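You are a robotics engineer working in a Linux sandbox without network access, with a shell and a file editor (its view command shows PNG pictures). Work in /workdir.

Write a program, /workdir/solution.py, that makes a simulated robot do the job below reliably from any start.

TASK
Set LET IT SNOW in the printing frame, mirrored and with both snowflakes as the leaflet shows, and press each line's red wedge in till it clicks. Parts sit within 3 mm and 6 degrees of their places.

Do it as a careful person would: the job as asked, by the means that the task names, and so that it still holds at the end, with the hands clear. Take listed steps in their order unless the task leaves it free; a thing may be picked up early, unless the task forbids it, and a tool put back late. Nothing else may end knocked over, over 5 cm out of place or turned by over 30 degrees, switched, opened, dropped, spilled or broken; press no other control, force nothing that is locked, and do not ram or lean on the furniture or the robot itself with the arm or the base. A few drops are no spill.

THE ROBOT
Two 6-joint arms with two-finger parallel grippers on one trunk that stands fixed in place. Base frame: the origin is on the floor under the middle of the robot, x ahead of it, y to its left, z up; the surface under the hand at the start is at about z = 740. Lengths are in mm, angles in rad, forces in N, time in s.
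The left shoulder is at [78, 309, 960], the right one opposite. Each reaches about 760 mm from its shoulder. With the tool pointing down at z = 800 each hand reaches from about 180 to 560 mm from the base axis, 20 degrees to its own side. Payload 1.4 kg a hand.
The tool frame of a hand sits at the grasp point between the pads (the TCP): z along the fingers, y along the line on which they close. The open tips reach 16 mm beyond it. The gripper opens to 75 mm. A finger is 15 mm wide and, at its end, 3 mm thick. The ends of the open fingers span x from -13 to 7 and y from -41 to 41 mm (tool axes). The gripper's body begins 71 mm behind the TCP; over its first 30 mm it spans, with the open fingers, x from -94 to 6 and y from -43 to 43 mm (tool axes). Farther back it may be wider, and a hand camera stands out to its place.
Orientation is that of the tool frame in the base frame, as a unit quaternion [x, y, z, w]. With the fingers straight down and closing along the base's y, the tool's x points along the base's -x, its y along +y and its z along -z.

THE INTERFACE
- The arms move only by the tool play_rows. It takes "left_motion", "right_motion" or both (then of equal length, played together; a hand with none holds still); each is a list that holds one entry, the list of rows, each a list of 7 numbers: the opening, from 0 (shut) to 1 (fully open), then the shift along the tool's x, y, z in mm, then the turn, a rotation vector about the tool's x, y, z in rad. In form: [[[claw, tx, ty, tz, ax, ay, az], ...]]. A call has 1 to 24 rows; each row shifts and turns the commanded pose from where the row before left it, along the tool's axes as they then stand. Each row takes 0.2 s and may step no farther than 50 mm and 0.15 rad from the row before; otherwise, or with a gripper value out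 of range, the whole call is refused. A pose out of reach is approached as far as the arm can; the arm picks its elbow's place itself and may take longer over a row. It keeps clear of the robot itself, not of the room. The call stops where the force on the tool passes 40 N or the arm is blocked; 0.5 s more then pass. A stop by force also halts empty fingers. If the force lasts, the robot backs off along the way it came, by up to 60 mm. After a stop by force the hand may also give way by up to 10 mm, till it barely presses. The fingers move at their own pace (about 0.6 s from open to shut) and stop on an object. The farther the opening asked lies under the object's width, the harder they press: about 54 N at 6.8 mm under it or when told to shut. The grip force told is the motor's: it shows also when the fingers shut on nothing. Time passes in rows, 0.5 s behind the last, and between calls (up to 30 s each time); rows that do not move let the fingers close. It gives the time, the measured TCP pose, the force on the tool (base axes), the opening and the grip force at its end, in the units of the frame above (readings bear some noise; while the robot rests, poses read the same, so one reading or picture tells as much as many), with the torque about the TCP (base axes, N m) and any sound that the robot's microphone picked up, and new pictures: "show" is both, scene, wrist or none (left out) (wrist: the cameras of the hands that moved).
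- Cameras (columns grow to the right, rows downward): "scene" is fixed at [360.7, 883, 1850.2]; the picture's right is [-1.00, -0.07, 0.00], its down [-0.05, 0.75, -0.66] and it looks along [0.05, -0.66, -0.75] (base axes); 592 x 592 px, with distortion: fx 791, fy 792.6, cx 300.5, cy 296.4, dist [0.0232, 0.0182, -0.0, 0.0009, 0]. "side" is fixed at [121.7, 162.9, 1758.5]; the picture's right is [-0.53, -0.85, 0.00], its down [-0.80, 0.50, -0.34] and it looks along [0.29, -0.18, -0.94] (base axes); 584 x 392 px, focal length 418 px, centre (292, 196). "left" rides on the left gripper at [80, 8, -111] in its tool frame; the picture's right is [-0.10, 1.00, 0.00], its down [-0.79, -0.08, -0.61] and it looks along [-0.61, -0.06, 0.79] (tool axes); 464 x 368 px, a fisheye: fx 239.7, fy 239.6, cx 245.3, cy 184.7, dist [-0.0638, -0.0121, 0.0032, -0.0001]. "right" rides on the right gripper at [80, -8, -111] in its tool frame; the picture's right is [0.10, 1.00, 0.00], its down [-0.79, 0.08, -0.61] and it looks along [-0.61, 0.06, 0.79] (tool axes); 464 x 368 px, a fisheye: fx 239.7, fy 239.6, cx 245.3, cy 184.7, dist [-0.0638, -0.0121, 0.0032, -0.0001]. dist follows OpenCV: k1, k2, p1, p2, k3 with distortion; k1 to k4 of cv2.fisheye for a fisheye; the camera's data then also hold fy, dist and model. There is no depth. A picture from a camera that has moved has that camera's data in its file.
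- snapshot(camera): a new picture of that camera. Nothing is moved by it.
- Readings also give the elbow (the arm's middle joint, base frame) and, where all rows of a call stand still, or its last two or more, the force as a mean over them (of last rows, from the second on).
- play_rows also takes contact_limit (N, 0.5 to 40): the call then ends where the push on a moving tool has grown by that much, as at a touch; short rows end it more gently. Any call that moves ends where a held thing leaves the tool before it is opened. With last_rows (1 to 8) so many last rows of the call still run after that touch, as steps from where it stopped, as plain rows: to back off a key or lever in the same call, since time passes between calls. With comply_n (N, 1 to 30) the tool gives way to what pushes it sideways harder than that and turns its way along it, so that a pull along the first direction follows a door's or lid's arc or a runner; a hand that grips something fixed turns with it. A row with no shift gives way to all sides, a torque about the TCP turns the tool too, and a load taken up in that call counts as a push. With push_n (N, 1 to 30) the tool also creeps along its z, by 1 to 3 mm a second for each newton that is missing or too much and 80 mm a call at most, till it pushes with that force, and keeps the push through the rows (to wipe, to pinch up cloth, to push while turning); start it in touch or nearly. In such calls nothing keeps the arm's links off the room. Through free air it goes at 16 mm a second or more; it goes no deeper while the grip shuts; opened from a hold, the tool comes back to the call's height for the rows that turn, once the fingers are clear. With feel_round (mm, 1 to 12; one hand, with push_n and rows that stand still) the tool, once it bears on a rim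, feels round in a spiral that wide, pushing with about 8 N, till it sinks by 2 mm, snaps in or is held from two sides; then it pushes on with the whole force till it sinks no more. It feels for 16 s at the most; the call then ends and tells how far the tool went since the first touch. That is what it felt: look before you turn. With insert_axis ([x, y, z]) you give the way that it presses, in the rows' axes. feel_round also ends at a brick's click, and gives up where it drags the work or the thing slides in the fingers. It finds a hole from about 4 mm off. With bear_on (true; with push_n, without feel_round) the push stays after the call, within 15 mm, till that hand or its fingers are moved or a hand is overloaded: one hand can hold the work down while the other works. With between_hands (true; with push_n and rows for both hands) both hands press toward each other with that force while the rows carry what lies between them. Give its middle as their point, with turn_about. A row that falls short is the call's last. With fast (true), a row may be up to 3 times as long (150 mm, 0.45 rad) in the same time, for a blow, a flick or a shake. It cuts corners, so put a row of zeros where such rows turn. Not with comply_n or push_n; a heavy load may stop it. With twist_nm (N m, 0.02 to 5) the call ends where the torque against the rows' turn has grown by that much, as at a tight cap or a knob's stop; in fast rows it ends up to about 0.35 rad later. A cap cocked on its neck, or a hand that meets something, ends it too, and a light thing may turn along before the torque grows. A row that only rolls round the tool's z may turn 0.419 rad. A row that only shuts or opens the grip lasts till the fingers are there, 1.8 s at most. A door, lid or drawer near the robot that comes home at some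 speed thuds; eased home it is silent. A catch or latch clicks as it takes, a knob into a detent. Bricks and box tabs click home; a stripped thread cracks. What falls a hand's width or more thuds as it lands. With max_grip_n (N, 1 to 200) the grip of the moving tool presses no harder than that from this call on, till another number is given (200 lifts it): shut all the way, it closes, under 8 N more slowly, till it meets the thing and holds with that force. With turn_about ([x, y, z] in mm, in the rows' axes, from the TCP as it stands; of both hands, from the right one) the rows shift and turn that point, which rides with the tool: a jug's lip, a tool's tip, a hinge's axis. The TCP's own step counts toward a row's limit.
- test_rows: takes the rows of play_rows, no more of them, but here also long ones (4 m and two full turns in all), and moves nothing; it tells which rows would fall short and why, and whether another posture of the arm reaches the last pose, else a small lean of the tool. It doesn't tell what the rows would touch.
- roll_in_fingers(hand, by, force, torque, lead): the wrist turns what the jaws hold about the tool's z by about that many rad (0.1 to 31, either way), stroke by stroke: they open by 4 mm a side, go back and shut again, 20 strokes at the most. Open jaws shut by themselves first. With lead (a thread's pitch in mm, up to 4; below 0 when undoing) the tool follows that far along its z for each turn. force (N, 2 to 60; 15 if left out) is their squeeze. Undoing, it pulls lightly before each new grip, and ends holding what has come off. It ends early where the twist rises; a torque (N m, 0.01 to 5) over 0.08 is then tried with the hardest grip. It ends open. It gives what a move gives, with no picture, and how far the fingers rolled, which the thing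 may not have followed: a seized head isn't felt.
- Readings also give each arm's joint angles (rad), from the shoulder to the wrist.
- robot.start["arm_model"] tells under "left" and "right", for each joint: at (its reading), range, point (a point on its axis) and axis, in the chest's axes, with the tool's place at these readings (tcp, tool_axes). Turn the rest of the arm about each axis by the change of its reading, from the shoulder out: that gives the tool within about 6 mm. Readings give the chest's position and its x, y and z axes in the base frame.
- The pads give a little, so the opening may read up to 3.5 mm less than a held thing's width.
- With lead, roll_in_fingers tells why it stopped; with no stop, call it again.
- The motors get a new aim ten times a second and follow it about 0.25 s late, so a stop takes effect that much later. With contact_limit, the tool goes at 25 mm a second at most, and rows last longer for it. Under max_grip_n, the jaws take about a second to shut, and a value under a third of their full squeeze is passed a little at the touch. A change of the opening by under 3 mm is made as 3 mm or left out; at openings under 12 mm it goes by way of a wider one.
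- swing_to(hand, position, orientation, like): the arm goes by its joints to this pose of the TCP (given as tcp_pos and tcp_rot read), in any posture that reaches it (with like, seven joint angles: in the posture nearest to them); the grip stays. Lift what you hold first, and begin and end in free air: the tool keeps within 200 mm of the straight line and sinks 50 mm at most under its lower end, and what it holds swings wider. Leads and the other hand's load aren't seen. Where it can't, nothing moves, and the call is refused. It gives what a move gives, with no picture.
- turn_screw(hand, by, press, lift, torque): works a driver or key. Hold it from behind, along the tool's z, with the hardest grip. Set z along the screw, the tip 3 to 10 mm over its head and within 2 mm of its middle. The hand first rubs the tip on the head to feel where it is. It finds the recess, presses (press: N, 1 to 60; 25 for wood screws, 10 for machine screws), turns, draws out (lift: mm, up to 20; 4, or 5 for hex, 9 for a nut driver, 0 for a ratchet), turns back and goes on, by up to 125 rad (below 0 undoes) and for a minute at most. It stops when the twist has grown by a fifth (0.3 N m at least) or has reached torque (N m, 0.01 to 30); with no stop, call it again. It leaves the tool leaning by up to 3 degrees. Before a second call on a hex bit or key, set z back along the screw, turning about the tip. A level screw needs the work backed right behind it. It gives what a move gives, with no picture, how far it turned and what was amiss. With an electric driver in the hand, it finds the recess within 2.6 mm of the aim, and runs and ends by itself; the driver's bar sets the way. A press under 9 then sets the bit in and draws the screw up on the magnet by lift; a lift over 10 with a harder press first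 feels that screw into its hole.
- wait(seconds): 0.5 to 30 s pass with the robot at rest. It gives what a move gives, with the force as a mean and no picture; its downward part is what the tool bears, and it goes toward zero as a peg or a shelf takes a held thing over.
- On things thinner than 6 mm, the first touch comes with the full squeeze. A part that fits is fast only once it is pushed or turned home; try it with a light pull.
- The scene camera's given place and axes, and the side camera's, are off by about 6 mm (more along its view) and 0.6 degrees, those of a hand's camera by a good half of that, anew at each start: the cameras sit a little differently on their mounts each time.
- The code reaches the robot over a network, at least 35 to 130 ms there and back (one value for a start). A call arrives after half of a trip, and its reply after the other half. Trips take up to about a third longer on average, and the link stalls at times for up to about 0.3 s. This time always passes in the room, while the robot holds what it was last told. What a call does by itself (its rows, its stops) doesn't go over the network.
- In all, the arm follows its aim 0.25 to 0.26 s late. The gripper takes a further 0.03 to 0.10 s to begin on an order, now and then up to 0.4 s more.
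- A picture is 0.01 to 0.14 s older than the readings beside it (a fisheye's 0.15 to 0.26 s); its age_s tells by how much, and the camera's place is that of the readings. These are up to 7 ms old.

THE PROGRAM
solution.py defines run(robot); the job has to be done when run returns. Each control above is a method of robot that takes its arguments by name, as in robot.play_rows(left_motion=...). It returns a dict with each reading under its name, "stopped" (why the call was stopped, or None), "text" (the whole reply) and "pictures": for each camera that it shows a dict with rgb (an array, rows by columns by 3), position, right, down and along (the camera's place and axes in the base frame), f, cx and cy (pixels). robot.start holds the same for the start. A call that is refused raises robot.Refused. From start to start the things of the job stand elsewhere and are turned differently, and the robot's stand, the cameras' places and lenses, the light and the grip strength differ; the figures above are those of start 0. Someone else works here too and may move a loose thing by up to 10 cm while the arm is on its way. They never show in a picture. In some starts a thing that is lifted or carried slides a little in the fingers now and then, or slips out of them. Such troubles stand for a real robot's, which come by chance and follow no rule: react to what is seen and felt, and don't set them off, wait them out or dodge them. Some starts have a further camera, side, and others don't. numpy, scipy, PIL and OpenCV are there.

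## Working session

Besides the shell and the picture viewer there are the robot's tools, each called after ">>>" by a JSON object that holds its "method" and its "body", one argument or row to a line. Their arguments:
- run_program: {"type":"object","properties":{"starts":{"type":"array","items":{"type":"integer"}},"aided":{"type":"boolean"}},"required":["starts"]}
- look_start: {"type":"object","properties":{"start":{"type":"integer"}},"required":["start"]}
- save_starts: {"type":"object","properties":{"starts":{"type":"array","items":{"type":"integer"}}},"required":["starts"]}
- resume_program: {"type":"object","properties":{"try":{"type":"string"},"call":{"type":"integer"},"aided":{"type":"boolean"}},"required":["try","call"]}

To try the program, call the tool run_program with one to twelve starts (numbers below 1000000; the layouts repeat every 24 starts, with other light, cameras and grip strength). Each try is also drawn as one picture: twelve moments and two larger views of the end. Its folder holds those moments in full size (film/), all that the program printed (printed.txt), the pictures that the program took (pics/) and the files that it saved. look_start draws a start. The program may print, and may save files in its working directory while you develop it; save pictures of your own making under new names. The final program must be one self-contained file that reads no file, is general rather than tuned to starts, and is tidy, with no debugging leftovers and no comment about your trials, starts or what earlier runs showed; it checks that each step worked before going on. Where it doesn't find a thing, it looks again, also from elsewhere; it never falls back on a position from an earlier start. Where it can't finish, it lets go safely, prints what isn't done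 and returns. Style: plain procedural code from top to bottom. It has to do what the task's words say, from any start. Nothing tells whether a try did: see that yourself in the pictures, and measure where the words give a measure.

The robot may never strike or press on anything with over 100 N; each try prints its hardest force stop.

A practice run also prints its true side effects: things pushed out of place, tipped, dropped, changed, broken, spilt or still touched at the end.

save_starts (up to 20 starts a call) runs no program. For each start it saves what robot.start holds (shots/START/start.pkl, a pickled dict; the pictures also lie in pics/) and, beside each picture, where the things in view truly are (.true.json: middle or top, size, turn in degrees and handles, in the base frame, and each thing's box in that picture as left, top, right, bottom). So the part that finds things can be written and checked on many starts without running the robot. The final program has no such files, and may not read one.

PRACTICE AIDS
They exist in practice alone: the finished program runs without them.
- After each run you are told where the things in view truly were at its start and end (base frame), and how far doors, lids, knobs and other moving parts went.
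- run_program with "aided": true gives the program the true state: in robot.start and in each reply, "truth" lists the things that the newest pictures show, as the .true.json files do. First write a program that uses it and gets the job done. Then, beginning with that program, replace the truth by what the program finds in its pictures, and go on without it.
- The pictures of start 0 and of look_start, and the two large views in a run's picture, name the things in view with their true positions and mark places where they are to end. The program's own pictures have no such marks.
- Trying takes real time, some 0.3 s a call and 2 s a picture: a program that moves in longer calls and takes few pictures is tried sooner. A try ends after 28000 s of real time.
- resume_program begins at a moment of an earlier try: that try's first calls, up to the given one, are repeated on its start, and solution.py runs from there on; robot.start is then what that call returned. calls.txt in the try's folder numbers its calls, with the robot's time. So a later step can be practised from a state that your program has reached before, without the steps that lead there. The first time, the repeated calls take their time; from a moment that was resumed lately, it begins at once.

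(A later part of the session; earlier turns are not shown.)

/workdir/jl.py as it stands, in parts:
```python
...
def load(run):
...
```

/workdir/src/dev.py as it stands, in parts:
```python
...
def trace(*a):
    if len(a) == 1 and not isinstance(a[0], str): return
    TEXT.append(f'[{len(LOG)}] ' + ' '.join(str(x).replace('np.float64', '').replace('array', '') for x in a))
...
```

```bash
cd /workdir && cat src/d_find.py src/e_plan.py
```

```text
# ---------------------------------------------------------------- finding the things

def camera_of(hand):
    return tool(hand) @ ARMS[hand]['mount']


def levelled(T, z):
    return pose(rz(heading(T)), (T[0, 3], T[1, 3], z))


def apart(A, B):
    return np.hypot(*(A[:2, 3] - B[:2, 3]))


def outside(name, points):
    """How far points are outside the outline of the frame, a tray or a part; below zero inside."""
    kind = THINGS[name]['kind']
    half = FRAME[:2] if kind == 'frame' else TRAY[:2] if kind == 'tray' else (WIDTH[kind] / 2, DEPTH / 2)
    return (abs(apply(inv(place_of(name)), points)[..., :2]) - half).max(-1)


def cargo(name):
    return [part for part in parts('loose') if outside(name, place_of(part)[:3, 3]) < 0]


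def floor_at(point):
    """The height at which a part stands there."""
    for name in plates():
        if outside(name, point) < 0:
            return TABLE + (FRAME[2] if name == 'frame' else TRAY[2] - TRAY_DEPTH)
    return TABLE


def find_plate(hand, pic, name):
    """Searches a hand's picture for the frame or a tray, up to 160 mm from where it was thought to be."""
    thing, was, camera = THINGS[name], place_of(name), camera_of(hand)
    kind, clear = thing['kind'], unhidden(hand, pic, name)
    expected, _, spread = expect(hand, name)
    wide = np.diag([64, 64, spread[2, 2] + 1, spread[3, 3], spread[4, 4], 0.005])
    fits = [fit_plate(pic, clear, kind, expected, wide)] if thing['seen'] else []
    if not any(fit and fit[2] > 0.8 for fit in fits):
        for T in [T for _, T in find_plates(pic, camera, clear, kind) if apart(T, was) < 160][:2]:
            turn = wrap(2 * (heading(T) - heading(was))) / 2
            other = turn + np.pi if kind == 'frame' else turn - np.copysign(np.pi / 2, turn)
            for t in (turn,) if thing['seen'] and kind == 'frame' else (turn, other):
                fits.append(fit_plate(pic, clear, kind, inv(camera) @ pose(was[:3, :3] @ rz(t), T[:3, 3]), wide))
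    fit = max(filter(None, fits), key=lambda fit: fit[2], default=None)
    trace('find', name, [f and round(f[2], 2) for f in fits], fit and (round(surprise(expected, spread, fit[0]), 1), between(expected, fit[0]) * UNITS))
    if fit is None or fit[2] < 0.65:
        return False
    for step in (-5, 5):
        # The top and the foot of an end are easily taken for each other.
        other = fit_plate(pic, clear, kind, fit[0], wide, fit[0] @ shift(step, 0, 0))
        fit = other if other and other[2] > fit[2] + 0.015 else fit
    if thing['seen'] and surprise(expected, spread, fit[0]) > 12:
        unmoved = fit_plate(pic, clear, kind, expected, spread)
        fit = unmoved if unmoved and unmoved[2] > fit[2] - 0.02 else fit
    if not thing['seen'] or surprise(expected, spread, fit[0]) > 50:
        note(name, kind, levelled(camera @ fit[0], thing['z']), (60, 0.5))
    thing['seen'].add(hand)
    return see_plate(hand, pic, name, fit[0])


def name_part(hand, pic, spot):
    """Reads the part that stands at a spot, and enters it unless it is known so. Gives its name, or None."""
    near = [n for n in parts('loose') if np.hypot(*(place_of(n)[:2, 3] - spot[:2])) < 18]
    foot, camera = np.array([spot[0], spot[1], floor_at(spot)]), camera_of(hand)
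    found = identify(pic, camera, unhidden(hand, pic, near[0] if near else None), foot, ARMS[hand]['blur'])
    if found is None:
        return None
    kind, T = found[0], camera @ found[1]
    for name in near:
        if THINGS[name]['kind'] == kind and turned_alike(kind, T, place_of(name)) and see_part(hand, pic, name):
            return name
        THINGS[name]['where'] = 'gone'
    name = kind + str(len(THINGS))
    note(name, kind, levelled(T, foot[2] + height(kind)), (40, 0.4))
    THINGS[name]['stray'] = foot[2] == TABLE
    if not see_part(hand, pic, name):
        THINGS[name]['where'] = 'gone'
        return None
    return name


def take_stock(hand, pic, middle, radius):
    """Checks the known parts that the picture shows within radius of middle, and reads those that are new."""
    camera = camera_of(hand)

    def in_sight(point):
        return np.hypot(*(point - middle)[:2]) < radius and np.linalg.norm(point - camera[:3, 3]) < 350

    for name in parts('loose'):
        shown = share_shown(pic, unhidden(hand, pic, name), THINGS[name]['kind'], part_view(hand, name))
        if in_sight(place_of(name)[:3, 3]) and shown > 0.8 and not see_part(hand, pic, name):
            THINGS[name]['where'] = 'gone'
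    for spot in find_spots(pic, camera, unhidden(hand, pic, None), middle):
        if in_sight(spot) and all(outside(name, spot) > 12 for name in parts('loose', 'set')):
            name_part(hand, pic, spot)


def look_at(target, around, hands=SIDE):
    """Points a hand's camera at target, as steeply as it can, from that far around. Gives the hand and its picture."""
    options = []
    for hand in hands:
        way = target - shoulder(hand)
        for tilt in np.arange(-0.1, 0.8, 0.1):
            for distance in (235, 270, 310):
                R = rz(np.arctan2(way[1], way[0]) + around) @ ry(-tilt) @ DOWN
                T = pose(R, target - R @ (CAMERA + distance * np.array([-0.33, 0, 0.944])))
                cost = strain(hand, T) + 3 * abs(tilt) + distance / 50 + 0.5 * (hand != STATE['working'])
                if cost < 20 and T[2, 3] > 835:
                    options.append((cost, hand, T))
    for _, hand, T in sorted(options, key=lambda option: option[0])[:8]:
        take_turn(hand)
        if can_go(hand, T):
            ARMS[hand]['claw'] = 0.0 if ARMS[hand]['held'] else 1.0
            swing(hand, T)
            return hand, snap(hand)
    return None, None


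def look_over(name, hands=SIDE, sides=3):
    """Looks at the frame or a tray from so many sides, and at the parts in a tray. Tells whether it was found."""
    found = False
    for around in (0, 0.7, -0.7)[:sides]:
        hand, pic = look_at(place_of(name)[:3, 3], around, hands)
        if hand and find_plate(hand, pic, name):
            found = True
            if name != 'frame':
                take_stock(hand, pic, place_of(name)[:3, 3], 130)
    return found


def look_out():
    """Takes pictures of the whole table from all cameras. Gives each with its camera's pose and its clear pixels."""
    robot, views = STATE['robot'], []
    for hand, arm in ARMS.items():
        take_turn(hand)
        shots, tools = [], []
        for turn in (0.8, 0.4, -0.1):
            R = rz(-SIDE[hand] * turn)
            swing(hand, pose(R @ ry(-0.3) @ DOWN, shoulder(hand) + R @ [310, 0, -30]))
            shots.append((snap(hand), arm['opening']))
            tools.append(tool(hand))
        if 'shots' not in arm:
            arm['shots'] = shots + [(robot.start['pictures'][hand], robot.start[hand + '_width'])]
            arm['mount'], arm['blur'] = fit_mount(arm['shots'], arm['mount'])
        for (pic, opening), T in zip(shots, tools):
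            views.append((pic, T @ arm['mount'], clear_view(pic, inv(arm['mount']), opening)))
        for name in sorted(set(robot.start['pictures']) - set(SIDE)):
            pic = snap(name)
            views.append((pic, camera_pose(pic), np.ones(pic['rgb'].shape[:2], np.uint8)))
    return views


def likely_plates(views, kind):
    """The places at which most pictures show the frame or a tray, best first."""
    sightings = [(i, score - 0.4, T) for i, view in enumerate(views) for score, T in find_plates(*view, kind)
                 if score > 0.4]
    places = []
    while sightings and len(places) < 4:
        groups = [[s for s in sightings if apart(s[2], T) < 60] for _, _, T in sightings]
        group = max(groups, key=lambda group: sum(s[1] for s in group))
        middle = np.average([s[2][:3, 3] for s in group], 0, [s[1] ** 2 for s in group])
        trace('likely', kind, middle, round(sum(s[1] for s in group), 2), len(group))
        if sum(s[1] for s in group) < 0.5:
            break
        places.append(pose(max(group, key=lambda s: s[1])[2][:3, :3], middle))
        sightings = [s for s in sightings if apart(s[2], places[-1]) > 130]
    return places


def survey():
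    """Finds the frame and both trays with their parts. Tells whether the frame was found."""
    views = look_out()
    for name in plates() + [part for plate in plates() for part in cargo(plate)]:
        THINGS[name]['where'] = 'gone'
    for kind, names in (('frame', ['frame']), ('tray', ['tray 1', 'tray 2'])):
        for T in likely_plates(views, kind):
            if names and all(apart(T, place_of(name)) > 140 for name in plates()):
                note(names[0], kind, T, (30, 0.3))
                THINGS[names[0]]['seen'] = set()
                if look_over(names[0]):
                    names.pop(0)
                else:
                    THINGS[names[0]]['where'] = 'gone'
        if 'frame' not in plates():
            return False
    for hand in sorted(SIDE, key=lambda hand: hand != STATE['working']):
        if np.linalg.norm(place_of('frame')[:3, 3] - shoulder(hand)) < 690 and hand not in THINGS['frame']['seen']:
            look_over('frame', [hand])
    return True


def search(middle):
    """Looks for parts around a place, from several sides."""
    for around in (0, 0.8, -0.8):
        hand, pic = look_at(np.array([middle[0], middle[1], TABLE + 10]), around)
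        if hand:
            for name in plates():
                if outside(name, middle) < 60:
                    find_plate(hand, pic, name)
            take_stock(hand, pic, middle, 170)


def lose(name):
    """Forgets a part that isn't where it should be, and searches around there."""
    was, THINGS[name]['where'] = place_of(name)[:3, 3], 'gone'
    search(was)


def comb(kind):
    """Searches for a missing kind of part: where such parts were last, and then all around the frame and the trays."""
    spots = [place_of(name)[:3, 3] for name in parts('gone') if THINGS[name]['kind'] == kind][::-1][:2]
    spots += [apply(place_of(name), (x, y, 0)) for name in plates() for x in (-110, 110) for y in (-110, 110)]
    for spot in spots:
        if all(THINGS[name]['kind'] != kind for name in parts('loose')):
            search(spot)


# ---------------------------------------------------------------- planning

# A part enters its slot leaning by LEAN, so that one lower edge dips in first and can be swept to the slot's wall.
LEAN = 8 * DEG
# The height from which a hand comes down, and the cost of putting a part down to take it anew.
HOVER = 45
REGRASP = 3
# A finger's outline, seen from the side.
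FINGER = along_lines([[(7, 0, -30), (7, 0, 16), (-6, 0, 16), (-13, 0, 6), (-43, 0, -30)]], 1)[0]


def grasp(quarters, tilt):
    """The tool's pose in a part's axes, with the fingertips 8.5 mm under its top face."""
    R = rz(quarters * np.pi / 2) @ ry(-tilt) @ DOWN
    return pose(R, (*-(R @ [0, 0, 11])[:2], -8.5 - (FINGER @ R[2]).min()))


GRASPS = np.array([grasp(quarters, tilt * DEG) for quarters in range(4) for tilt in (-12, 0, 10, 19, 27, 34, 40)])
LENGTHWISE = GRASPS[abs(GRASPS[:, 1, 1]) > 0.9]


def tilt_cost(grasps):
    return (grasps[:, 2, 0] / 0.42) ** 2


def opening_for(kind, G):
    return (DEPTH if abs(G[1, 1]) > 0.7 else WIDTH[kind]) + 19


def seat_of(line, place):
    """A part's pose in the frame's axes when its line is packed."""
    signs = LINES[line]
    x = SLOT_END[line] - sum(WIDTH[kind] for kind in signs[:place]) - WIDTH[signs[place]] / 2
    return shift(x, SLOT_Y[line], height(signs[place]) - SLOT_DEPTH)


def set_parts(line):
    return [name for name in parts('set') if THINGS[name]['seat'][1, 3] * SLOT_Y[line] > 0]


def free_end(line):
    """Where along its slot the parts of a line that are set so far end."""
    return min([THINGS[n]['seat'][0, 3] - WIDTH[THINGS[n]['kind']] / 2 for n in set_parts(line)] + [SLOT_END[line]])


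def low_edge(seat, side):
    return shift(seat[0, 3], seat[1, 3] + side * DEPTH / 2, -SLOT_DEPTH)


def slot_pose(seat, side, along, gap, lift, lean):
    """A part's pose with its low edge that far along from its seat, off the wall on that side and over the floor."""
    edge = low_edge(seat, side)
    return shift(along, side * (SLOT_SIDE - DEPTH / 2 - gap), lift) @ edge @ pose(rx(-side * lean)) @ inv(edge) @ seat


def overhang(kind, seat, G):
    """How far the fingers stand out from a part toward the part that is set before it."""
    outline = apply(pose(seat[:3, :3]) @ G, FINGER)
    return outline[outline[:, 2] < 1.5, 0].max(initial=-99) - WIDTH[kind] / 2


def reach_costs(hand, places, grasps):
    T = places[:, None] @ grasps
    return np.maximum(strain(hand, T), strain(hand, raised(T, HOVER)))


def seat_costs(hand, kind, seat, grasps):
    """The ways into a seat, as (pose, side to lean to), and the cost of each with each grasp."""
    frame = place_of('frame')
    seats = [seat] if kind in ONE_WAY_UP else [seat, seat @ pose(rz(np.pi))]
    ways, costs = [(S, side) for S in seats for side in (1, -1)], []
    for S, side in ways:
        places = frame @ np.array([S, slot_pose(S, side, 0, 4.5, 10, LEAN)])
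        over = np.array([max(overhang(kind, S, G), 0) for G in grasps])
        away = side * (apply(inv(frame), shoulder(hand))[1] - S[1, 3]) < 0
        cost = reach_costs(hand, places, grasps).max(0) + tilt_cost(grasps) + 0.15 * over + 0.1 * away
        costs.append(np.where(abs(grasps[:, 1, 1]) > 0.9, cost, np.inf))
    return ways, np.array(costs)


def resting_places(name):
    """Poses on free, flat spots in and between the trays at which a part can be put down, and how tight each is."""
    corners = np.vstack([apply(place_of(n), rectangle(0, *(FRAME if n == 'frame' else TRAY)[:2], 0)) for n in plates()])
    hull = cv2.convexHull(np.float32(corners[:, :2]))
    spots = np.array([(x, y, TABLE) for x in np.arange(*np.sort(corners[:, 0])[[0, -1]], 22)
                      for y in np.arange(*np.sort(corners[:, 1])[[0, -1]], 22)
                      if cv2.pointPolygonTest(hull, (x, y), True) > 24] + [(*place_of(name)[:2, 3], TABLE)])
    room = outside('frame', spots) - 45
    for other in plates() + parts('loose'):
        if THINGS[other]['kind'] == 'tray':
            room = np.minimum(room, 2 * (abs(outside(other, spots)) - 24))
        elif other not in (name, 'frame'):
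            room = np.minimum(room, outside(other, spots) - 38)
    kind, places, costs = THINGS[name]['kind'], [], []
    for spot, free in zip(spots[room > 0], room[room > 0]):
        floor = floor_at(spot)
        places += [pose(rz(turn), (*spot[:2], floor + height(kind))) for turn in np.arange(24) * 15 * DEG]
        # The plain space is hard to see on the table's wood.
        costs += [0.05 * max(15 - free, 0) + 2 * (kind == '_' and floor == TABLE)] * 24
    return np.reshape(places, (-1, 4, 4)), np.array(costs)


def detours(name, seat):
    """The resting places of a part, and what it costs to take it from each to its seat."""
    places, tight = resting_places(name)
    costs = [reach_costs(hand, places, GRASPS) + tilt_cost(GRASPS)
             + seat_costs(hand, THINGS[name]['kind'], seat, GRASPS)[1].min(0) for hand in SIDE]
    return places, np.min(costs, (0, 2)) + tight + REGRASP


def crowding(name, G, opening):
    """The cost of what stands near the open fingers at this grasp of a thing."""
    points = np.vstack([FINGER + np.outer(opening / 2 + thick, [0, side, 0])
                        for side in (-1, 1) for thick in (0 * FINGER[:, 2], 6 - FINGER[:, 2] / 5.5)])
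    points = apply(place_of(name) @ G, points)
    room = min((outside(other, points[points[:, 2] < place_of(other)[2, 3] + 2]).min(initial=99)
                for other, thing in THINGS.items() if other != name and thing['where'] in ('loose', 'set')), default=99)
    return (max(7 - room, 0) / 2) ** 2 if room > 1 else np.inf


def best_pick(name, seat):
    """The cheapest way to start a loose part toward its seat: (cost, hand, grasp)."""
    kind, options = THINGS[name]['kind'], []
    places, onward = detours(name, seat)
    crowded = np.array([crowding(name, G, opening_for(kind, G)) for G in GRASPS])
    for hand in SIDE:
        ways, direct = seat_costs(hand, kind, seat, GRASPS)
        detour = (reach_costs(hand, places, GRASPS) + onward[:, None]).min(0, initial=np.inf)
        costs = reach_costs(hand, place_of(name)[None], GRASPS)[0] + tilt_cost(GRASPS) + crowded
        costs += np.minimum(direct.min(0), detour) + 0.3 * (hand != STATE['working'])
        i = costs.argmin()
        G, S = GRASPS[i], ways[direct[:, i].argmin()][0]
        if direct[:, i].min() <= detour[i] and seat[0, 3] + WIDTH[kind] / 2 < SLOT_END[int(seat[1, 3] < 0)] - 1:
            G = shift(-S[0, 0] * np.clip(overhang(kind, S, G) + 2, 0, 3.5), 0, 0) @ G
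        options.append((costs[i] + 3 * THINGS[name]['stray'], hand, raised(G, 1.5 * (kind in '_#'))))
    return min(options, key=lambda option: option[0])


def best_delivery(hand, seat):
    """Where the held part goes next: (cost, pose in the frame, side to lean to) or (cost, resting place, 0)."""
    name, G = ARMS[hand]['held'], inv(ARMS[hand]['grip'])[None]
    ways, direct = seat_costs(hand, THINGS[name]['kind'], seat, G)
    places, onward = detours(name, seat)
    costs = reach_costs(hand, places, G)[:, 0] + np.minimum(onward, 99)
    costs += np.linalg.norm(places[:, :3, 3] - tool(hand)[:3, 3], axis=1) / 2000
    options = [(cost, *way) for cost, way in zip(direct[:, 0], ways)] + [(*rest, 0) for rest in zip(costs, places)]
    return min(options, key=lambda option: option[0])


def seats_to_fill():
    return [(line, place) for line, signs in enumerate(LINES) for place in range(len(set_parts(line)), len(signs))]


def hardship(name, places):
    """How hard the rest of the job is to reach with the frame or a tray at each of these poses."""
    wanted = [LINES[line][place] for line, place in seats_to_fill()]
    if name == 'frame':
        targets, grasps, bearable = [seat_of(*seat) for seat in seats_to_fill()], LENGTHWISE, 1.5
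    else:
        targets = [inv(place_of(name)) @ place_of(part) for part in cargo(name) if THINGS[part]['kind'] in wanted]
        grasps, bearable = GRASPS, 4
        for part in parts('loose'):
            if THINGS[part]['kind'] in wanted:
                wanted.remove(THINGS[part]['kind'])
        if wanted:
            targets += [shift(x, y, 15) for x in (-60, 60) for y in (-60, 60)]
    total = np.zeros(len(places))
    for T in targets:
        cost = np.min([reach_costs(hand, places @ T, grasps) + tilt_cost(grasps) for hand in SIDE], (0, 2))
        total += np.clip(cost - bearable, 0, 20) + 0.2 * np.minimum(cost, bearable)
    return total


def slide_steps(reach, pitch, degrees):
    shifts = range(-reach, reach + 1, pitch)
    return np.array([(x, y, turn * DEG) for x in shifts for y in shifts for turn in degrees])


def slide_paths(name, steps, bare):
    """The poses through which the frame or a tray slides for each step (x, y, turn), and which paths are free."""
    T, half = place_of(name), (FRAME if name == 'frame' else TRAY)[:2]
    paths = np.array([[shift(*step[:2], 0) @ T @ pose(rz(step[2])) for step in np.outer(np.arange(1, 9) / 8, whole)]
                      for whole in steps])
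    rim = along_lines([rectangle(0, *half, 0)], 14)[0]
    points = rim @ paths[..., :3, :3].swapaxes(-1, -2) + paths[..., None, :3, 3]
    cells = np.clip(np.int32((points - MAP)[..., :2] / CELL + CELLS / 2), 0, CELLS - 1)
    free = bare[cells[..., 1], cells[..., 0]] | (outside(name, points) < 15)
    for other in set(plates() + parts('loose')) - {name, *cargo(name)}:
        free &= outside(other, points) > min(12, outside(other, apply(T, rim)).min() - 1)
    return paths, free.all((1, 2))


def pinches(name):
    """The tool's poses, in the axes of the frame or a tray, that straddle one of its walls, and the opening for it."""
    if name == 'frame':
        walls = [shift(x, y, 8.5 - SLOT_DEPTH) for x in (-30, 0, 30) for y in (-46.9, 0, 46.9)]
    else:
        walls = [pose(rz(quarters * np.pi / 2)) @ shift(along, TRAY[1 - quarters % 2] - TRAY_RIM / 2, 8.5 - TRAY_DEPTH)
                 for quarters in range(4) for along in (-60, -30, 0, 30, 60)]
    grasps = np.array([wall @ G for wall in walls for G in LENGTHWISE if abs(G[2, 0]) < 0.6])
    return grasps, 44 if name == 'frame' else 26


def best_slide(name, paths, costs):
    """The cheapest of these paths of the frame or a tray that a hand can lead it along: (hand, pinch, path)."""
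    grasps, opening = pinches(name)
    fixed = 2 * tilt_cost(grasps) + [crowding(name, G, opening) for G in grasps]
    options = []
    for i in np.argsort(costs)[:150]:
        for hand in SIDE:
            cost = reach_costs(hand, np.array([place_of(name), *paths[i, 1::2]]), grasps).max(0) + fixed
            options.append((costs[i] + cost.min(), hand, grasps[cost.argmin()], paths[i]))
    cost, *slide = min(options, key=lambda option: option[0], default=(np.inf,))
    trace('slide cost', name, round(cost, 1))
    return slide if cost < np.inf else None
```

```bash
cd /workdir && ls runs/021* | head -30; ls runs | tail -15
```

```text
runs/021_start72:
calls.txt
film
film.png
log.pkl
pics
printed.txt
solution.py
trace.txt
wall.pkl

runs/021_start73:
calls.txt
film
film.png
log.pkl
pics
printed.txt
solution.py
trace.txt
wall.pkl

runs/021_start74:
calls.txt
film
film.png
log.pkl
pics
printed.txt
solution.py
020_start71
020_start85
021_start72
021_start73
021_start74
021_start75
021_start76
021_start77
021_start78
021_start79
021_start80
021_start81
021_start82
021_start83
replay
```

```bash
cd /workdir && awk -F'[][]' '$2>=490 && $2<=580' runs/021_start76/trace.txt | cut -c1-200 | head -150
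```

```text
[492] plate frame ((0.89), (0.1), ([-0.21, -0.23,  0.24, -0.01,  0.01, -0.04]))
[492] part *17 (0.8, 0.07, (10.3), ([-0.03,  0.1 ,  1.18, -0.46, -1.1 ,  0.1 ]))
[492] ===== pick # #2 right 1.9
[495] ident [508.2  -13.8  745.02] [('#', 0.01, 0.83, 30, (1.0)), ('#', 0.01, 0.83, 30, (1.0))]
[495] part #2 (0.83, 0.01, (0.8), ([ 1.44,  0.47,  0.19,  0.83,  0.54, -0.25]))
[497] part #2 (0.78, 0.01, (1.5), ([ 1.24, -0.15, -0.43,  0.43,  2.01, -0.1 ]))
[497] pick off [  3.6   -1.6  -19.72  -0.35  -0.27   0.04]
[506] part #2 (0.82, 0.01, (2.7), ([-0.33,  1.79,  1.56,  0.73,  0.76, -0.02]))
[506] part #2 (0.82, 0.01, (3.5), ([-0.03,  1.76,  1.36,  0.62,  0.65, -0.37]))
[506] pick off [ 4.42  1.42  4.    0.81  0.26 -0.11]
[507] part #2 (0.81, 0.01, (0.6), ([-0.72,  0.07,  0.57,  0.7 ,  0.9 , -0.03]))
[507] pick off [ 4.31  1.47  4.12  0.82  0.28 -0.12]
[508] part #2 (0.82, 0.01, (0.5), ([-0.84,  0.  ,  0.65,  0.69,  0.79, -0.04]))
[508] pick off [ 4.19  1.48  4.22  0.83  0.29 -0.13]
[509] part #2 (0.81, 0.01, (0.4), ([-0.7 ,  0.  ,  0.51,  0.61,  0.72, -0.08]))
[509] pick off [ 4.1   1.48  4.29  0.84  0.3  -0.15]
[510] width 23.1 [4.15 0.   4.26 0.   0.3  0.  ]
[511] --- deliver 0.6 1
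[515] insert # over -5.0 entry -1.0 tilt 19 [-0.24  0.46  1.9   0.46  0.15  0.82]
[515] held unseen #2
[515] find frame [(0.88)] ((8.8), ([-1.19,  0.56, -0.98, -0.12, -0.21,  0.21]))
[515] plate frame ((0.88), (1.3), ([-1.19,  0.44, -1.41,  0.03,  0.13,  0.14]))
[517] plate frame ((0.75), (3.0), ([ 1.09,  0.87, -0.26, -0.05, -0.12,  0.23]))
[522] held #2 0.1 -0.8
[522] plate frame ((0.73), (4.5), ([-0.97, -1.28, -0.8 , -0.01, -0.04, -0.14]))
[522] edge [-0.44  3.43 15.23] [ 7.41 -0.31  0.05] F [-0.8  -0.32  1.  ]
[523] edge [-1.73  1.5   8.69] [7.07 0.29 0.17] F [-0.25 -0.2   3.5 ]
[525] plate frame ((0.67), (0.6), ([ 0.19,  0.48, -0.77,  0.06,  0.  ,  0.07]))
[525] edge [-1.84 -0.06  2.61] [-0.3   0.35 -0.09] F [0.19 0.11 3.5 ]
[526] edge [-3.14  0.64  1.63] [-0.21  0.56 -0.16] F [ 0.95 -0.74 10.2 ]
[527] edge [-3.37  0.19  0.91] [-0.13  0.78 -0.05] F [ 1.43 -1.28 14.8 ]
[528] edge [-3.71 -0.41 -0.03] [-0.18  0.95 -0.01] F [ 0.01 -1.08 19.6 ]
[529] edge [-6.47 -2.52 -1.71] [-0.44  1.41 -0.06] F [-0.96 -0.57 23.9 ]
[530] RETRY
[535] find frame [(0.86)] ((2.0), ([ 0.04,  0.97,  0.03, -0.15,  0.03,  0.08]))
[535] plate frame ((0.86), (0.4), ([0.04, 0.96, 0.07, 0.  , 0.07, 0.09]))
[535] part *4 (0.18, 0.18, (7.5), ([ 4.21,  0.83, -0.22,  0.54, -0.12, -0.77]))
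[535] part *4 None
[535] part N7 (0.76, 0.05, (2.9), ([ 0.38,  0.26,  0.28, -1.01,  0.31, -0.92]))
[535] part W8 (0.81, 0.03, (1.8), ([ 0.3 , -0.14,  0.27, -1.04, -0.24, -0.19]))
[535] part O12 (0.74, 0.03, (1.2), ([-0.16,  0.14,  0.26, -0.34, -0.67,  0.2 ]))
[535] part S14 None
[535] part S14 None
[535] part *17 (0.73, 0.1, (4.4), ([-0.01,  0.26,  0.65, -0.07,  1.11, -0.24]))
[535] --- deliver 0.7 -1
[538] insert # over -5.0 entry -1.0 tilt 19 [-0.32  0.62  1.62  0.79  0.34  0.85]
[538] held #2 0.08 -0.1
[538] find frame [(0.87)] ((4.1), ([-0.83, -0.41, -0.5 , -0.17, -0.11, -0.21]))
[538] plate frame ((0.87), (0.5), ([-0.83, -0.34, -0.72,  0.01,  0.05, -0.13]))
[540] plate frame ((0.75), (2.2), ([ 0.9 ,  0.96, -0.33,  0.04, -0.07,  0.1 ]))
[543] held #2 0.09 0.2
[543] plate frame ((0.65), (1.5), ([ 0.19, -1.06,  0.26, -0.06, -0.11, -0.09]))
[543] edge [-1.44  5.93 13.64] [8.42 0.46 0.12] F [ 1.25  1.76 -0.9 ]
[544] edge [-1.18  4.89  7.93] [8.17 0.45 0.13] F [ 0.61 -0.2   2.9 ]
[546] plate frame ((0.64), (1.9), ([-0.24,  0.74, -1.59,  0.04,  0.09,  0.16]))
[546] edge [-1.68  0.    2.25] [ 0.41  0.41 -0.14] F [1.21 0.9  5.7 ]
[547] edge [-2.19  0.74  1.22] [ 0.45  0.66 -0.17] F [-0.63  0.42 11.8 ]
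[548] edge [-3.28  0.76  0.38] [ 0.49  0.82 -0.24] F [ 0.25  0.16 16.1 ]
[549] edge [-4.48  1.62 -0.27] [ 0.64  1.09 -0.27] F [-0.95  1.29 18.2 ]
[550] edge [-7.9   3.28 -2.37] [ 0.92  1.59 -0.43] F [-1.94 -1.61 23.5 ]
[551] RETRY
[556] find frame [(0.88)] ((0.8), ([ 0.55,  0.81, -0.14, -0.07,  0.08,  0.08]))
[556] plate frame ((0.88), (0.3), ([ 0.52,  0.79, -0.14, -0.  ,  0.03,  0.1 ]))
[556] part *4 None
[556] part *4 None
[556] part N7 (0.75, 0.04, (1.3), ([ 0.13,  0.26,  0.3 , -0.21,  0.13, -0.48]))
[556] part W8 (0.81, 0.03, (1.1), ([ 0.16, -0.27,  0.23, -0.51,  0.05, -0.19]))
[556] part O12 (0.75, 0.03, (2.0), ([ 0.01,  0.2 ,  0.23, -0.98,  0.33, -0.59]))
[556] part S14 None
[556] part S14 None
[556] part *17 (0.73, 0.1, (5.0), ([ 0.15,  0.24,  0.71, -0.66,  1.02, -0.29]))
[556] --- deliver 2.1 1
[559] insert # over -5.0 entry -0.9 tilt 19 [-0.23  0.45  1.91  0.45  0.15  0.81]
[559] held unseen #2
[559] find frame [(0.89)] ((8.2), ([-0.61,  0.74, -1.17, -0.17, -0.18,  0.19]))
[559] plate frame ((0.89), (1.3), ([-0.63,  0.67, -1.5 ,  0.02,  0.12,  0.17]))
[561] plate frame ((0.79), (1.0), ([ 0.45,  0.26, -0.23, -0.05, -0.09,  0.12]))
[563] held #2 0.08 -0.6
[563] plate frame ((0.76), (1.1), ([ 0.33,  0.02, -0.31, -0.01, -0.11,  0.06]))
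[563] edge [-1.67  3.87 13.93] [ 7.94  0.16 -0.09] F [-0.61  0.16  0.5 ]
[564] edge [-3.52  1.97  8.5 ] [ 7.53  0.54 -0.07] F [-0.07 -0.67  3.6 ]
[566] plate frame ((0.66), (1.2), ([-0.52, -0.35, -1.06,  0.09,  0.01, -0.1 ]))
[566] edge [-1.77 -0.01  2.56] [ 0.04  0.55 -0.07] F [ 0.29 -0.66  4.  ]
[567] edge [-2.26  0.22  1.7 ] [ 0.15  0.73 -0.09] F [-0.51  0.69  9.6 ]
[568] edge [-2.92 -0.1   0.95] [ 0.12  0.86 -0.03] F [-0.19 -0.47 15.5 ]
[569] edge [-3.18 -0.65  0.42] [0.1  1.   0.03] F [-0.9 -1.2 19.1]
[570] edge [-5.04 -1.83 -1.01] [-0.13  1.29 -0.01] F [-0.02 -0.94 23.8 ]
[571] RETRY
[576] find frame [(0.88)] ((0.4), ([-0.3 , -0.45, -0.05, -0.13,  0.1 , -0.02]))
[576] plate frame ((0.88), (0.2), ([-0.31, -0.46, -0.04, -0.1 ,  0.07, -0.01]))
[576] part *4 None
[576] part *4 None
[576] part N7 (0.76, 0.04, (1.0), ([-0.25,  0.17,  0.33, -0.28,  0.08, -0.27]))
[576] part W8 (0.8, 0.03, (1.5), ([-0.06, -0.16,  0.29, -0.75, -0.46,  0.27]))
[576] part O12 (0.75, 0.03, (1.9), ([ 0.15,  0.15,  0.01, -0.67, -0.89,  0.71]))
[576] part S14 None
[576] part S14 None
[576] part *17 (0.74, 0.09, (4.1), ([ 0.14,  0.2 ,  0.76, -0.29,  0.39,  0.06]))
[576] --- deliver 2.2 -1
[579] insert # over -5.0 entry -0.8 tilt 19 [-0.31  0.62  1.62  0.78  0.34  0.84]
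[579] held #2 0.08 -0.1
[579] find frame [(0.85)] ((3.1), ([-0.68, -0.49, -0.67, -0.11, -0.09, -0.21]))
[579] plate frame ((0.85), (0.5), ([-0.71, -0.44, -0.81,  0.03,  0.05, -0.14]))
```

```bash
cd /workdir && sed -n 495,515p runs/021_start76/calls.txt | cut -c1-260; cat src/dev.py
```

```text
495 842.2 s snapshot
496 845.9 s play_rows
497 846.0 s snapshot
498 848.4 s play_rows
499 849.5 s play_rows
500 850.9 s play_rows
501 852.0 s play_rows
502 853.2 s play_rows
503 854.4 s play_rows
504 855.6 s play_rows
505 856.7 s play_rows
506 856.8 s snapshot
507 857.1 s snapshot
508 857.3 s snapshot
509 857.4 s snapshot
510 859.1 s play_rows
511 861.3 s play_rows
512 861.8 s test_rows
513 867.2 s play_rows
514 867.9 s play_rows
515 868.0 s snapshot
import pickle, time, sys
np.set_printoptions(precision=2, suppress=True, linewidth=200)
UNITS = np.array([1, 1, 1, 1 / DEG, 1 / DEG, 1 / DEG])
LOG = []
WALL = []
TEXT = []
def trace(*a):
    if len(a) == 1 and not isinstance(a[0], str): return
    TEXT.append(f'[{len(LOG)}] ' + ' '.join(str(x).replace('np.float64', '').replace('array', '') for x in a))
class Spy:
    def __init__(s, robot): s.r = robot; s.start = robot.start; s.Refused = robot.Refused
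    def __getattr__(s, n):
        def f(**kw):
            t0 = time.time(); r = getattr(s.r, n)(**kw); LOG.append((n, kw, r)); WALL.append((n, time.time() - t0, r.get('clock'), time.process_time()))
            odd = [l for l in r['text'].split('\n') if not l.startswith(('left_', 'right_', 'chest', 'clock', 'stops so', 'stopped', 'head pan', 'left joints', 'right joints', 'truth')) and l.strip() and '.png' not in l]
            odd = [l for l in odd if l not in ('taken', 'every row is in reach')]
            if r['stopped'] or odd: trace('REPLY', r['stopped'], str(odd)[:200])
            return r
        return f
_run = run
def run(robot):
    LOG.clear(); TEXT.clear(); CASES.clear()
    try: _run(Spy(robot))
    except Exception:
        import traceback; trace(traceback.format_exc()); print(traceback.format_exc())
    finally:
        open('trace.txt', 'w').write('\n'.join(TEXT)); pickle.dump((robot.start, LOG, CASES), open('log.pkl', 'wb')); pickle.dump(WALL, open('wall.pkl', 'wb')); print('calls', len(LOG), 'cpu', round(time.process_time()), {k: round(sum(w[1] for w in WALL if w[0] == k)) for k in {w[0] for w in WALL}})
CASES = []
_track, _plate = track_part, fit_plate
def track_part(hand, pic, name, expected, spread, *a, **k):
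    fit = _track(hand, pic, name, expected, spread, *a, **k)
    CASES.append(dict(what='held' if ARMS[hand]['held'] == name else THINGS[name]['where'], n=len(LOG), pic=pic, clear=np.packbits(unhidden(hand, pic, name)), kind=THINGS[name]['kind'], guess=expected, spread=spread, blur=ARMS[hand]['blur'], tall=shown_height(name), fit=fit, mount=ARMS[hand]['mount']))
    return fit
def fit_plate(pic, clear, kind, guess, spread, start=None):
    fit = _plate(pic, clear, kind, guess, spread, start)
    CASES.append(dict(what='plate', n=len(LOG), pic=pic, clear=np.packbits(clear), kind=kind, guess=guess, spread=spread, fit=fit))
    return fit
```

```bash
cd /workdir && python - <<'E'
import pickle, numpy as np
start, LOG, CASES = pickle.load(open('runs/021_start76/log.pkl','rb'))
for i in range(494, 512):
    n, kw, r = LOG[i]
    print(i+1, n, r.get('right_tcp_pos'), r.get('right_force'), r.get('right_width'), r.get('right_joint angles'))
E
grep -h "pick off" runs/02[01]_start*/trace.txt | wc -l
python - <<'E'
import re,glob,numpy as np
rows=[]
for f in sorted(glob.glob('/workdir/runs/02[01]_start*/trace.txt')):
    last=None;cnt=0
    for l in open(f):
        if 'pick off' in l:
            last=np.array([float(x) for x in re.findall(r'-?\d+\.\d*',l.split('pick off')[1])]);cnt+=1
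        if ' width ' in l and last is not None:
            rows.append((f.split('/')[-2],l.split(']')[0][1:],cnt,last)); cnt=0
A=np.array([r[3] for r in rows]); print(len(A), np.percentile(abs(A),[50,90,99,100],axis=0).round(2))
for r in rows:
    if r[2]>=4 or abs(r[3][2])>2 or abs(r[3][0])>2.6: print(r)
E
```

```text
495 snapshot None None None None
496 play_rows [498.9, -15.0, 795.7] [-1.6, -1.6, -1.0] 42.2 [0.564, 1.005, 0.0, 1.065, 0.74, 1.546, 0.063]
497 snapshot None None None None
498 play_rows [498.3, -14.3, 776.6] [-3.0, -1.4, -0.4] 42.2 [0.565, 1.026, 0.0, 1.101, 0.677, 1.548, 0.058]
499 play_rows [496.6, -15.9, 770.9] [1.7, 0.1, -0.8] 42.2 [0.567, 1.026, 0.0, 1.127, 0.654, 1.555, 0.058]
500 play_rows [496.6, -15.7, 770.7] [2.2, 0.4, -0.4] 42.2 [0.567, 1.026, 0.0, 1.129, 0.651, 1.557, 0.058]
501 play_rows [497.5, -16.7, 770.6] [1.6, 0.4, -0.7] 42.2 [0.567, 1.026, 0.0, 1.129, 0.651, 1.566, 0.058]
502 play_rows [497.7, -16.9, 770.7] [0.2, 0.3, -0.5] 42.2 [0.567, 1.026, 0.0, 1.129, 0.651, 1.566, 0.058]
503 play_rows [497.8, -16.8, 770.8] [-0.3, -0.6, -0.2] 42.2 [0.567, 1.026, 0.0, 1.129, 0.651, 1.566, 0.058]
504 play_rows [497.8, -16.7, 770.8] [-0.2, -0.5, -0.1] 42.2 [0.567, 1.026, 0.0, 1.127, 0.651, 1.566, 0.058]
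505 play_rows [499.0, -16.0, 772.3] [3.7, 2.2, -0.4] 42.2 [0.567, 1.025, 0.0, 1.124, 0.651, 1.566, 0.058]
506 snapshot None None None None
507 snapshot None None None None
508 snapshot None None None None
509 snapshot None None None None
510 play_rows [498.9, -16.0, 772.2] [3.7, 2.1, 0.2] 23.1 [0.567, 1.025, 0.0, 1.126, 0.649, 1.566, 0.058]
511 play_rows [496.5, -17.8, 816.1] [-0.7, -0.3, -1.1] 23.1 [0.567, 0.946, 0.0, 1.094, 0.756, 1.566, 0.058]
512 test_rows None None None None
831
398 [[0.5  0.66 0.5  0.16 0.12 0.13]
 [1.33 1.58 1.11 0.44 0.49 0.34]
 [2.04 2.26 1.5  0.71 1.23 0.58]
 [4.91 3.65 8.85 0.9  1.83 0.81]]
('020_start61', '464', 10, array([-0.19,  0.07,  0.22,  0.44, -0.81, -0.34]))
('020_start70', '221', 4, array([ 0.72, -0.17, -0.39,  0.13, -0.17,  0.22]))
('021_start73', '68', 5, array([ 4.91, -3.65, -8.85, -0.45,  0.22, -0.58]))
('021_start73', '408', 5, array([-2.87,  1.42, -6.09, -0.19,  0.9 ,  0.77]))
('021_start76', '510', 5, array([ 4.1 ,  1.48,  4.29,  0.84,  0.3 , -0.15]))
```

```bash
cd /workdir && awk -F'[][]' '$2>=390 && $2<=440' runs/021_start73/trace.txt | cut -c1-200 | head -70;  awk -F'[][]' '$2>=30 && $2<=80' runs/021_start73/trace.txt | cut -c1-200 | grep -n "L10\|pick\|width\|ident" | head -60
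```

```text
[390] edge [-8.99  3.38  7.88] [7.87 0.64 0.06] F [0.81 0.03 3.8 ]
[392] plate frame ((0.83), (3.4), ([ 1.85,  0.18, -0.2 , -0.02, -0.25,  0.08]))
[392] edge [-9.53  0.24  0.05] [ 0.32  0.91 -0.1 ] F [ 3.06 -0.66  1.6 ]
[393] edge [1.98 0.15 2.08] [ 0.21 -0.54 -0.12] F [ 6.57 -3.06 -1.3 ]
[397] plate frame ((0.86), (1.9), ([ 1.41,  0.81,  0.24,  0.15, -0.08, -0.09]))
[397] part *14 (0.71, 0.07, (2.6), ([-0.17, -0.29,  0.3 ,  0.26,  1.16, -0.38]))
[397] ===== pick S S17 right 5.7
[400] ident [ 622.01 -351.64  741.83] [('S', 0.07, 0.76, -108, (1.0)), ('E', 0.3, 0.64, 67, (1.0)), ('E', 0.31, 0.64, 68, (1.0)), ('H', 0.34, 0.65, 143, (1.0)), ('H', 0.35, 0.61, 138, (1.0)), ('N', 0.
[400] part S17 (0.76, 0.07, (1.3), ([-0.18,  1.03, -2.55, -0.92, -0.16, -0.06]))
[400] part S17 (0.75, 0.29, (6.5), ([-0.13, -0.28, -3.12, -4.35, -0.08, -0.25]))
[402] part S17 (0.8, 0.13, (9.1), ([-2.11, -3.08, -1.3 , -1.62, -1.25,  0.41]))
[402] part S17 (0.8, 0.12, (6.9), ([-2.09, -2.01, -0.51, -1.03, -0.45,  0.34]))
[402] pick off [ -0.74  -1.75 -22.69  -0.03  -0.13  -0.  ]
[404] part S17 (0.77, 0.13, (7.6), ([ 2.32, -0.29, -0.74,  0.03, -0.85,  1.03]))
[404] part S17 (0.77, 0.14, (6.0), ([ 2.29, -0.2 , -0.66, -0.15, -0.7 ,  0.79]))
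[404] pick off [-2.53  1.55 -5.34 -0.13  0.79  0.39]
[405] part S17 (0.77, 0.13, (15.3), ([-0.15,  0.13, -1.11,  0.42, -0.78,  0.64]))
[405] pick off [-2.75  1.48 -5.81 -0.17  0.85  0.57]
[406] part S17 (0.78, 0.13, (6.9), ([-0.18,  0.37, -0.43,  0.36, -0.87,  0.44]))
[406] pick off [-2.87  1.43 -5.96 -0.19  0.88  0.67]
[407] part S17 (0.77, 0.13, (4.9), ([-0.06, -0.34, -0.69,  0.21, -1.15,  0.47]))
[407] pick off [-2.87  1.42 -6.09 -0.19  0.9   0.77]
[408] width 16.2 [ 0.    2.87 -6.01  0.9  -0.   -0.  ]
[409] --- deliver 4.2 0
[412] held S17 0.03 0.4
[412] ident [ 546.45 -376.68  751.96] [('E', 0.04, 0.52, -128, (0.87)), ('L', 0.04, 0.52, -131, (0.89)), ('E', 0.04, 0.5, -119, (0.83)), ('L', 0.05, 0.51, -120, (0.85)), ('*', 0.05, 0.5, 51, (0.89)), 
[412] ident [ 549.35 -403.97  732.86] [('*', 0.05, 0.53, 42, (0.98)), ('E', 0.06, 0.54, -142, (1.0)), ('*', 0.06, 0.53, 31, (1.0)), ('*', 0.05, 0.5, 138, (0.99)), ('S', 0.08, 0.54, 31, (1.0)), ('E', 0
[414] put [-0.6  0.1  1.2] [-2.99  2.41 -0.48  0.56  0.51  0.03]
[418] part S17 (0.81, 0.05, (1.8), ([-1.81, -1.02, -2.43, -1.86, -0.3 , -0.62]))
[418] part S17 (0.81, 0.05, (1.7), ([-1.82, -0.89, -2.3 , -1.85,  0.03, -0.64]))
[418] ===== pick S S17 right 1.2
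[421] ident [ 550.03 -344.36  744.44] [('S', 0.03, 0.8, 27, (1.0)), ('S', 0.03, 0.8, 27, (1.0)), ('E', 0.2, 0.7, 28, (1.0)), ('*', 0.21, 0.72, 27, (1.0)), ('*', 0.2, 0.7, 118, (1.0)), ('*', 0.21, 0.72
[421] part S17 (0.8, 0.03, (4.2), ([ 0.82,  2.45, -1.33, -1.39,  1.22, -0.9 ]))
[421] part S17 (0.8, 0.03, (6.2), ([ 0.98,  2.46, -1.51, -1.8 ,  1.08, -1.23]))
[423] part S17 (0.74, 0.06, (1.7), ([ 1.2 , -0.3 , -1.13, -1.51,  0.8 , -0.43]))
[423] pick off [ -0.51   0.14 -20.61  -0.1    0.04  -0.1 ]
[426] part S17 (0.68, 0.06, (1.2), ([ 1.01,  0.09, -1.17, -1.51,  0.73,  0.17]))
[426] pick off [-0.29  0.79 -1.11  0.17  0.3   0.03]
[427] width 22.9 [-0.26  0.   -1.11  0.    0.3   0.  ]
[428] --- deliver 0.6 -1
[431] insert S over -2.0 entry -6.2 tilt 19 [ 0.42  0.78  1.34  0.67 -0.04 -0.52]
[431] held S17 0.04 -0.1
[431] find frame [(0.9)] ((16.6), ([ 4.17,  0.01, -0.32,  0.04,  0.05,  0.07]))
[431] plate frame ((0.9), (4.9), ([ 3.65, -0.01, -0.17,  0.1 , -0.34,  0.02]))
[433] plate frame ((0.9), (1.8), ([ 1.51,  0.08,  0.81,  0.14, -0.16, -0.01]))
[435] held S17 0.09 -0.2
[435] plate frame ((0.9), (0.8), ([ 0.48,  0.5 ,  0.09,  0.07, -0.07, -0.01]))
[435] edge [-6.44  4.72 14.47] [ 7.95  0.04 -0.05] F [-0.01  1.1   0.4 ]
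[436] edge [-10.34   1.62   1.86] [ 7.6   0.66 -0.19] F [ 0.62  0.25 -0.9 ]
[438] plate frame ((0.83), (1.4), ([ 1.26, -0.03, -0.22, -0.  , -0.16, -0.  ]))
[438] edge [-11.4    0.2   -0.21] [ 0.45  1.   -0.18] F [1.35 0.49 2.5 ]
[439] edge [2.44 0.25 3.73] [ 0.45 -0.48 -0.17] F [ 4.33 -1.06  0.  ]
3:[31] ident [504.14 137.53 744.61] [('#', 0.02, 0.8, 95, (1.0)), ('#', 0.02, 0.8, 95, (1.0))]
5:[31] ident [564.5  149.88 745.1 ] [('E', 0.04, 0.81, 93, (1.0)), ('S', 0.26, 0.74, 92, (1.0)), ('W', 0.27, 0.66, -177, (1.0))]
7:[31] ident [559.5  201.08 747.85] [('N', 0.05, 0.84, 92, (1.0)), ('H', 0.22, 0.78, 93, (1.0))]
9:[31] ident [509.07  85.36 747.52] [('_', 0.02, 0.83, 98, (1.0)), ('_', 0.02, 0.83, 98, (1.0))]
11:[31] ident [571.38  92.95 746.29] [('*', 0.06, 0.83, 94, (1.0)), ('*', 0.06, 0.83, 94, (1.0)), ('*', 0.29, 0.78, -174, (1.0)), ('*', 0.29, 0.78, -174, (1.0)), ('A', 0.31, 0.75, -85, (1.0)), ('A', 0.32
13:[31] ident [621.05 207.27 749.54] [('I', 0.05, 0.84, 8, (1.0)), ('I', 0.05, 0.84, 9, (1.0)), ('T', 0.19, 0.77, 7, (1.0)), ('T', 0.19, 0.77, -171, (1.0)), ('T', 0.2, 0.78, -171, (1.0)), ('T', 0.19, 0.7
15:[31] ident [625.97 152.09 746.81] [('W', 0.07, 0.82, 5, (1.0)), ('W', 0.07, 0.82, 5, (1.0)), ('N', 0.25, 0.75, 6, (1.0)), ('A', 0.27, 0.77, -174, (1.0)), ('*', 0.33, 0.78, 5, (1.0)), ('*', 0.35, 0.78,
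17:[31] ident [628.22 100.54 751.07] [('A', 0.08, 0.79, -83, (1.0)), ('A', 0.08, 0.79, -82, (1.0)), ('*', 0.26, 0.75, 98, (1.0)), ('*', 0.26, 0.75, 98, (1.0)), ('A', 0.26, 0.73, 15, (1.0)), ('A', 0.29, 0
29:[34] ident [636.01 231.74 749.35] []
41:[37] ident [552.21  51.21 755.58] [('L', 0.04, 0.68, -75, (0.97)), ('L', 0.04, 0.67, -73, (0.97)), ('T', 0.09, 0.67, -161, (1.0)), ('W', 0.11, 0.68, 90, (0.72)), ('*', 0.12, 0.65, 112, (0.87)), ('N', 
42:[37] part L10 (0.7, 0.05, (33.9), ([-1.47,  0.17, 16.83,  7.42, -4.69, -3.76]))
43:[37] part L10 (0.0, 0.25, (0.6), ([ -6.75,  -0.91,   0.25,   0.35,  -1.06, -12.52]))
46:[41] ident [ 495.43 -309.42  745.53] [('T', 0.02, 0.78, -101, (1.0)), ('I', 0.17, 0.66, -103, (1.0)), ('L', 0.2, 0.56, 77, (1.0))]
48:[41] ident [ 509.22 -257.05  746.31] [('O', 0.03, 0.83, 74, (1.0)), ('O', 0.03, 0.83, 74, (1.0)), ('O', 0.11, 0.73, 162, (1.0)), ('*', 0.17, 0.73, 73, (1.0))]
50:[41] ident [ 557.74 -325.11  744.59] [('*', 0.07, 0.76, 77, (1.0)), ('*', 0.07, 0.76, 78, (1.0)), ('*', 0.33, 0.65, 168, (1.0)), ('*', 0.34, 0.66, 167, (1.0))]
52:[41] ident [ 483.95 -363.5   744.05] [('T', 0.03, 0.85, -103, (1.0)), ('T', 0.03, 0.85, -103, (1.0))]
54:[41] ident [ 567.69 -275.05  748.17] [('L', 0.02, 0.81, -107, (1.0)), ('L', 0.02, 0.81, -107, (1.0)), ('E', 0.11, 0.75, -107, (1.0))]
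56:[41] ident [ 613.54 -341.76  750.8 ] [('S', 0.06, 0.79, 72, (1.0)), ('S', 0.06, 0.79, 72, (1.0)), ('E', 0.27, 0.72, 72, (1.0)), ('E', 0.29, 0.71, 71, (1.0)), ('E', 0.3, 0.72, -107, (1.0)), ('E', 0.3, 
58:[41] ident [ 601.79 -394.96  749.69] [('#', 0.02, 0.89, 76, (1.0)), ('#', 0.02, 0.89, 76, (1.0))]
60:[41] ident [ 625.16 -288.46  751.13] [('H', 0.06, 0.8, 75, (1.0)), ('H', 0.06, 0.8, 75, (1.0)), ('N', 0.18, 0.77, 74, (1.0)), ('N', 0.18, 0.77, 74, (1.0)), ('L', 0.21, 0.71, -14, (1.0)), ('T', 0.27, 0
82:[47] ident [ 623.85 -417.9   739.05] []
83:[47] ident [ 559.94 -342.57  747.58] [('*', 0.04, 0.55, 160, (0.65)), ('H', 0.04, 0.55, 161, (0.65)), ('E', 0.05, 0.56, -28, (0.45)), ('N', 0.04, 0.55, 161, (0.63)), ('N', 0.04, 0.55, 162, (0.62)), ('
101:HAVE L10 [556.82  29.85 764.5 ] -79
105:[57] ===== pick L L10 left 4.9
106:[60] ident [553.32  23.96 747.63] [('L', 0.04, 0.6, -92, (1.0)), ('T', 0.06, 0.59, -174, (1.0)), ('L', 0.08, 0.63, -2, (1.0)), ('T', 0.09, 0.65, 176, (1.0)), ('L', 0.09, 0.61, 5, (1.0)), ('I', 0.1, 0.
107:[60] part L10 (0.63, 0.03, (25.8), ([ 3.02,  4.52,  5.68,  9.15, -2.35, -2.19]))
108:[60] part L10 (0.52, 0.07, (19.2), ([ 5.67, -0.47, -4.06,  2.09,  6.35,  3.3 ]))
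109:[62] part L10 (0.61, 0.09, (28.6), ([-1.1 ,  1.07,  8.06,  5.61, -0.17, -0.17]))
110:[62] part L10 (0.63, 0.05, (35.7), ([-1.54, -0.21, -2.41,  6.05, -8.46, -1.24]))
111:[62] pick off [ -1.23  -2.33 -25.26  -0.37   0.28  -0.78]
112:[64] part L10 (0.62, 0.05, (74.6), ([-4.78, -2.71,  8.73,  3.39, -2.81, -0.06]))
113:[64] part L10 (0.55, 0.1, (22.1), ([ 6.43, -1.15, -3.6 ,  4.7 , -5.87, -0.54]))
114:[64] pick off [ 0.57 -2.88 -6.21 -0.6   0.37 -0.22]
115:[65] part L10 (0.59, 0.05, (390.4), ([-21.88,   1.3 ,  15.46,   3.55,   5.61,   0.41]))
116:[65] part L10 (0.52, 0.08, (19.4), ([ 8.43, -0.84, -4.34,  2.6 , -2.77, -0.24]))
117:[65] pick off [ 2.63 -3.16 -7.52 -0.54  0.32 -0.37]
118:[66] part L10 (0.5, 0.08, (794.5), ([-54.61,   6.35,  28.11,   3.52,  15.03,  -0.46]))
119:[66] part L10 (0.52, 0.08, (16.8), ([ 6.37, -0.83, -3.27,  2.7 , -4.17, -0.28]))
120:[66] pick off [ 3.92 -3.42 -8.3  -0.5   0.27 -0.5 ]
121:[67] part L10 (0.45, 0.08, (963.4), ([-61.32,   7.09,  30.98,   3.45,  16.06,  -0.78]))
122:[67] part L10 (0.52, 0.08, (14.6), ([ 5.71, -0.82, -2.84,  2.85, -3.96, -0.21]))
123:[67] pick off [ 4.91 -3.65 -8.85 -0.45  0.22 -0.58]
124:[68] width 0.0 [ 4.89  0.   -8.85  0.    0.22  0.  ]
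136:[74] ident [385.93   3.98 761.56] [('_', 0.12, 0.68, -4, (0.65)), ('_', 0.13, 0.69, -3, (0.57)), ('L', 0.17, 0.61, 176, (0.28)), ('_', 0.16, 0.55, 88, (0.23)), ('T', 0.17, 0.59, -3, (0.34))]
137:[74] ident [560.77  -3.22 747.07] [('E', 0.18, 0.54, -109, (1.0))]
138:[74] ident [521.33 -46.27 761.07] [('I', 0.05, 0.53, 86, (1.0))]
139:[74] ident [ 577.22 -100.72  758.12] []
140:[74] ident [655.06  67.15 741.09] []
141:[74] ident [481.99   2.06 741.16] [('I', 0.09, 0.58, 87, (1.0)), ('N', 0.1, 0.56, 88, (1.0)), ('E', 0.13, 0.55, 9, (1.0)), ('L', 0.15, 0.58, -66, (1.0)), ('E', 0.17, 0.61, 89, (1.0)), ('E', 0.18, 0.57
142:[74] ident [522.06  35.44 735.58] []
153:[77] ident [648.74  54.62 739.47] []
164:[80] ident [565.69  -0.37 740.73] [('N', 0.08, 0.65, 84, (1.0)), ('H', 0.08, 0.64, 83, (1.0)), ('E', 0.08, 0.64, 81, (1.0)), ('O', 0.08, 0.63, 86, (1.0)), ('E', 0.09, 0.63, 85, (1.0)), ('E', 0.09, 0.6
165:[80] ident [491.27 101.51 748.4 ] []
166:[80] ident [520.57 -87.61 768.3 ] [('_', 0.1, 0.5, 73, (0.97)), ('_', 0.1, 0.5, 67, (0.97))]
167:[80] ident [414.75  19.7  746.11] [('T', 0.05, 0.61, 165, (1.0)), ('L', 0.06, 0.61, -22, (1.0)), ('T', 0.06, 0.6, 164, (1.0)), ('N', 0.17, 0.52, 85, (1.0)), ('E', 0.17, 0.5, 84, (1.0)), ('E', 0.17, 0.
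168:[80] ===== pick L L16 right 6.3
```

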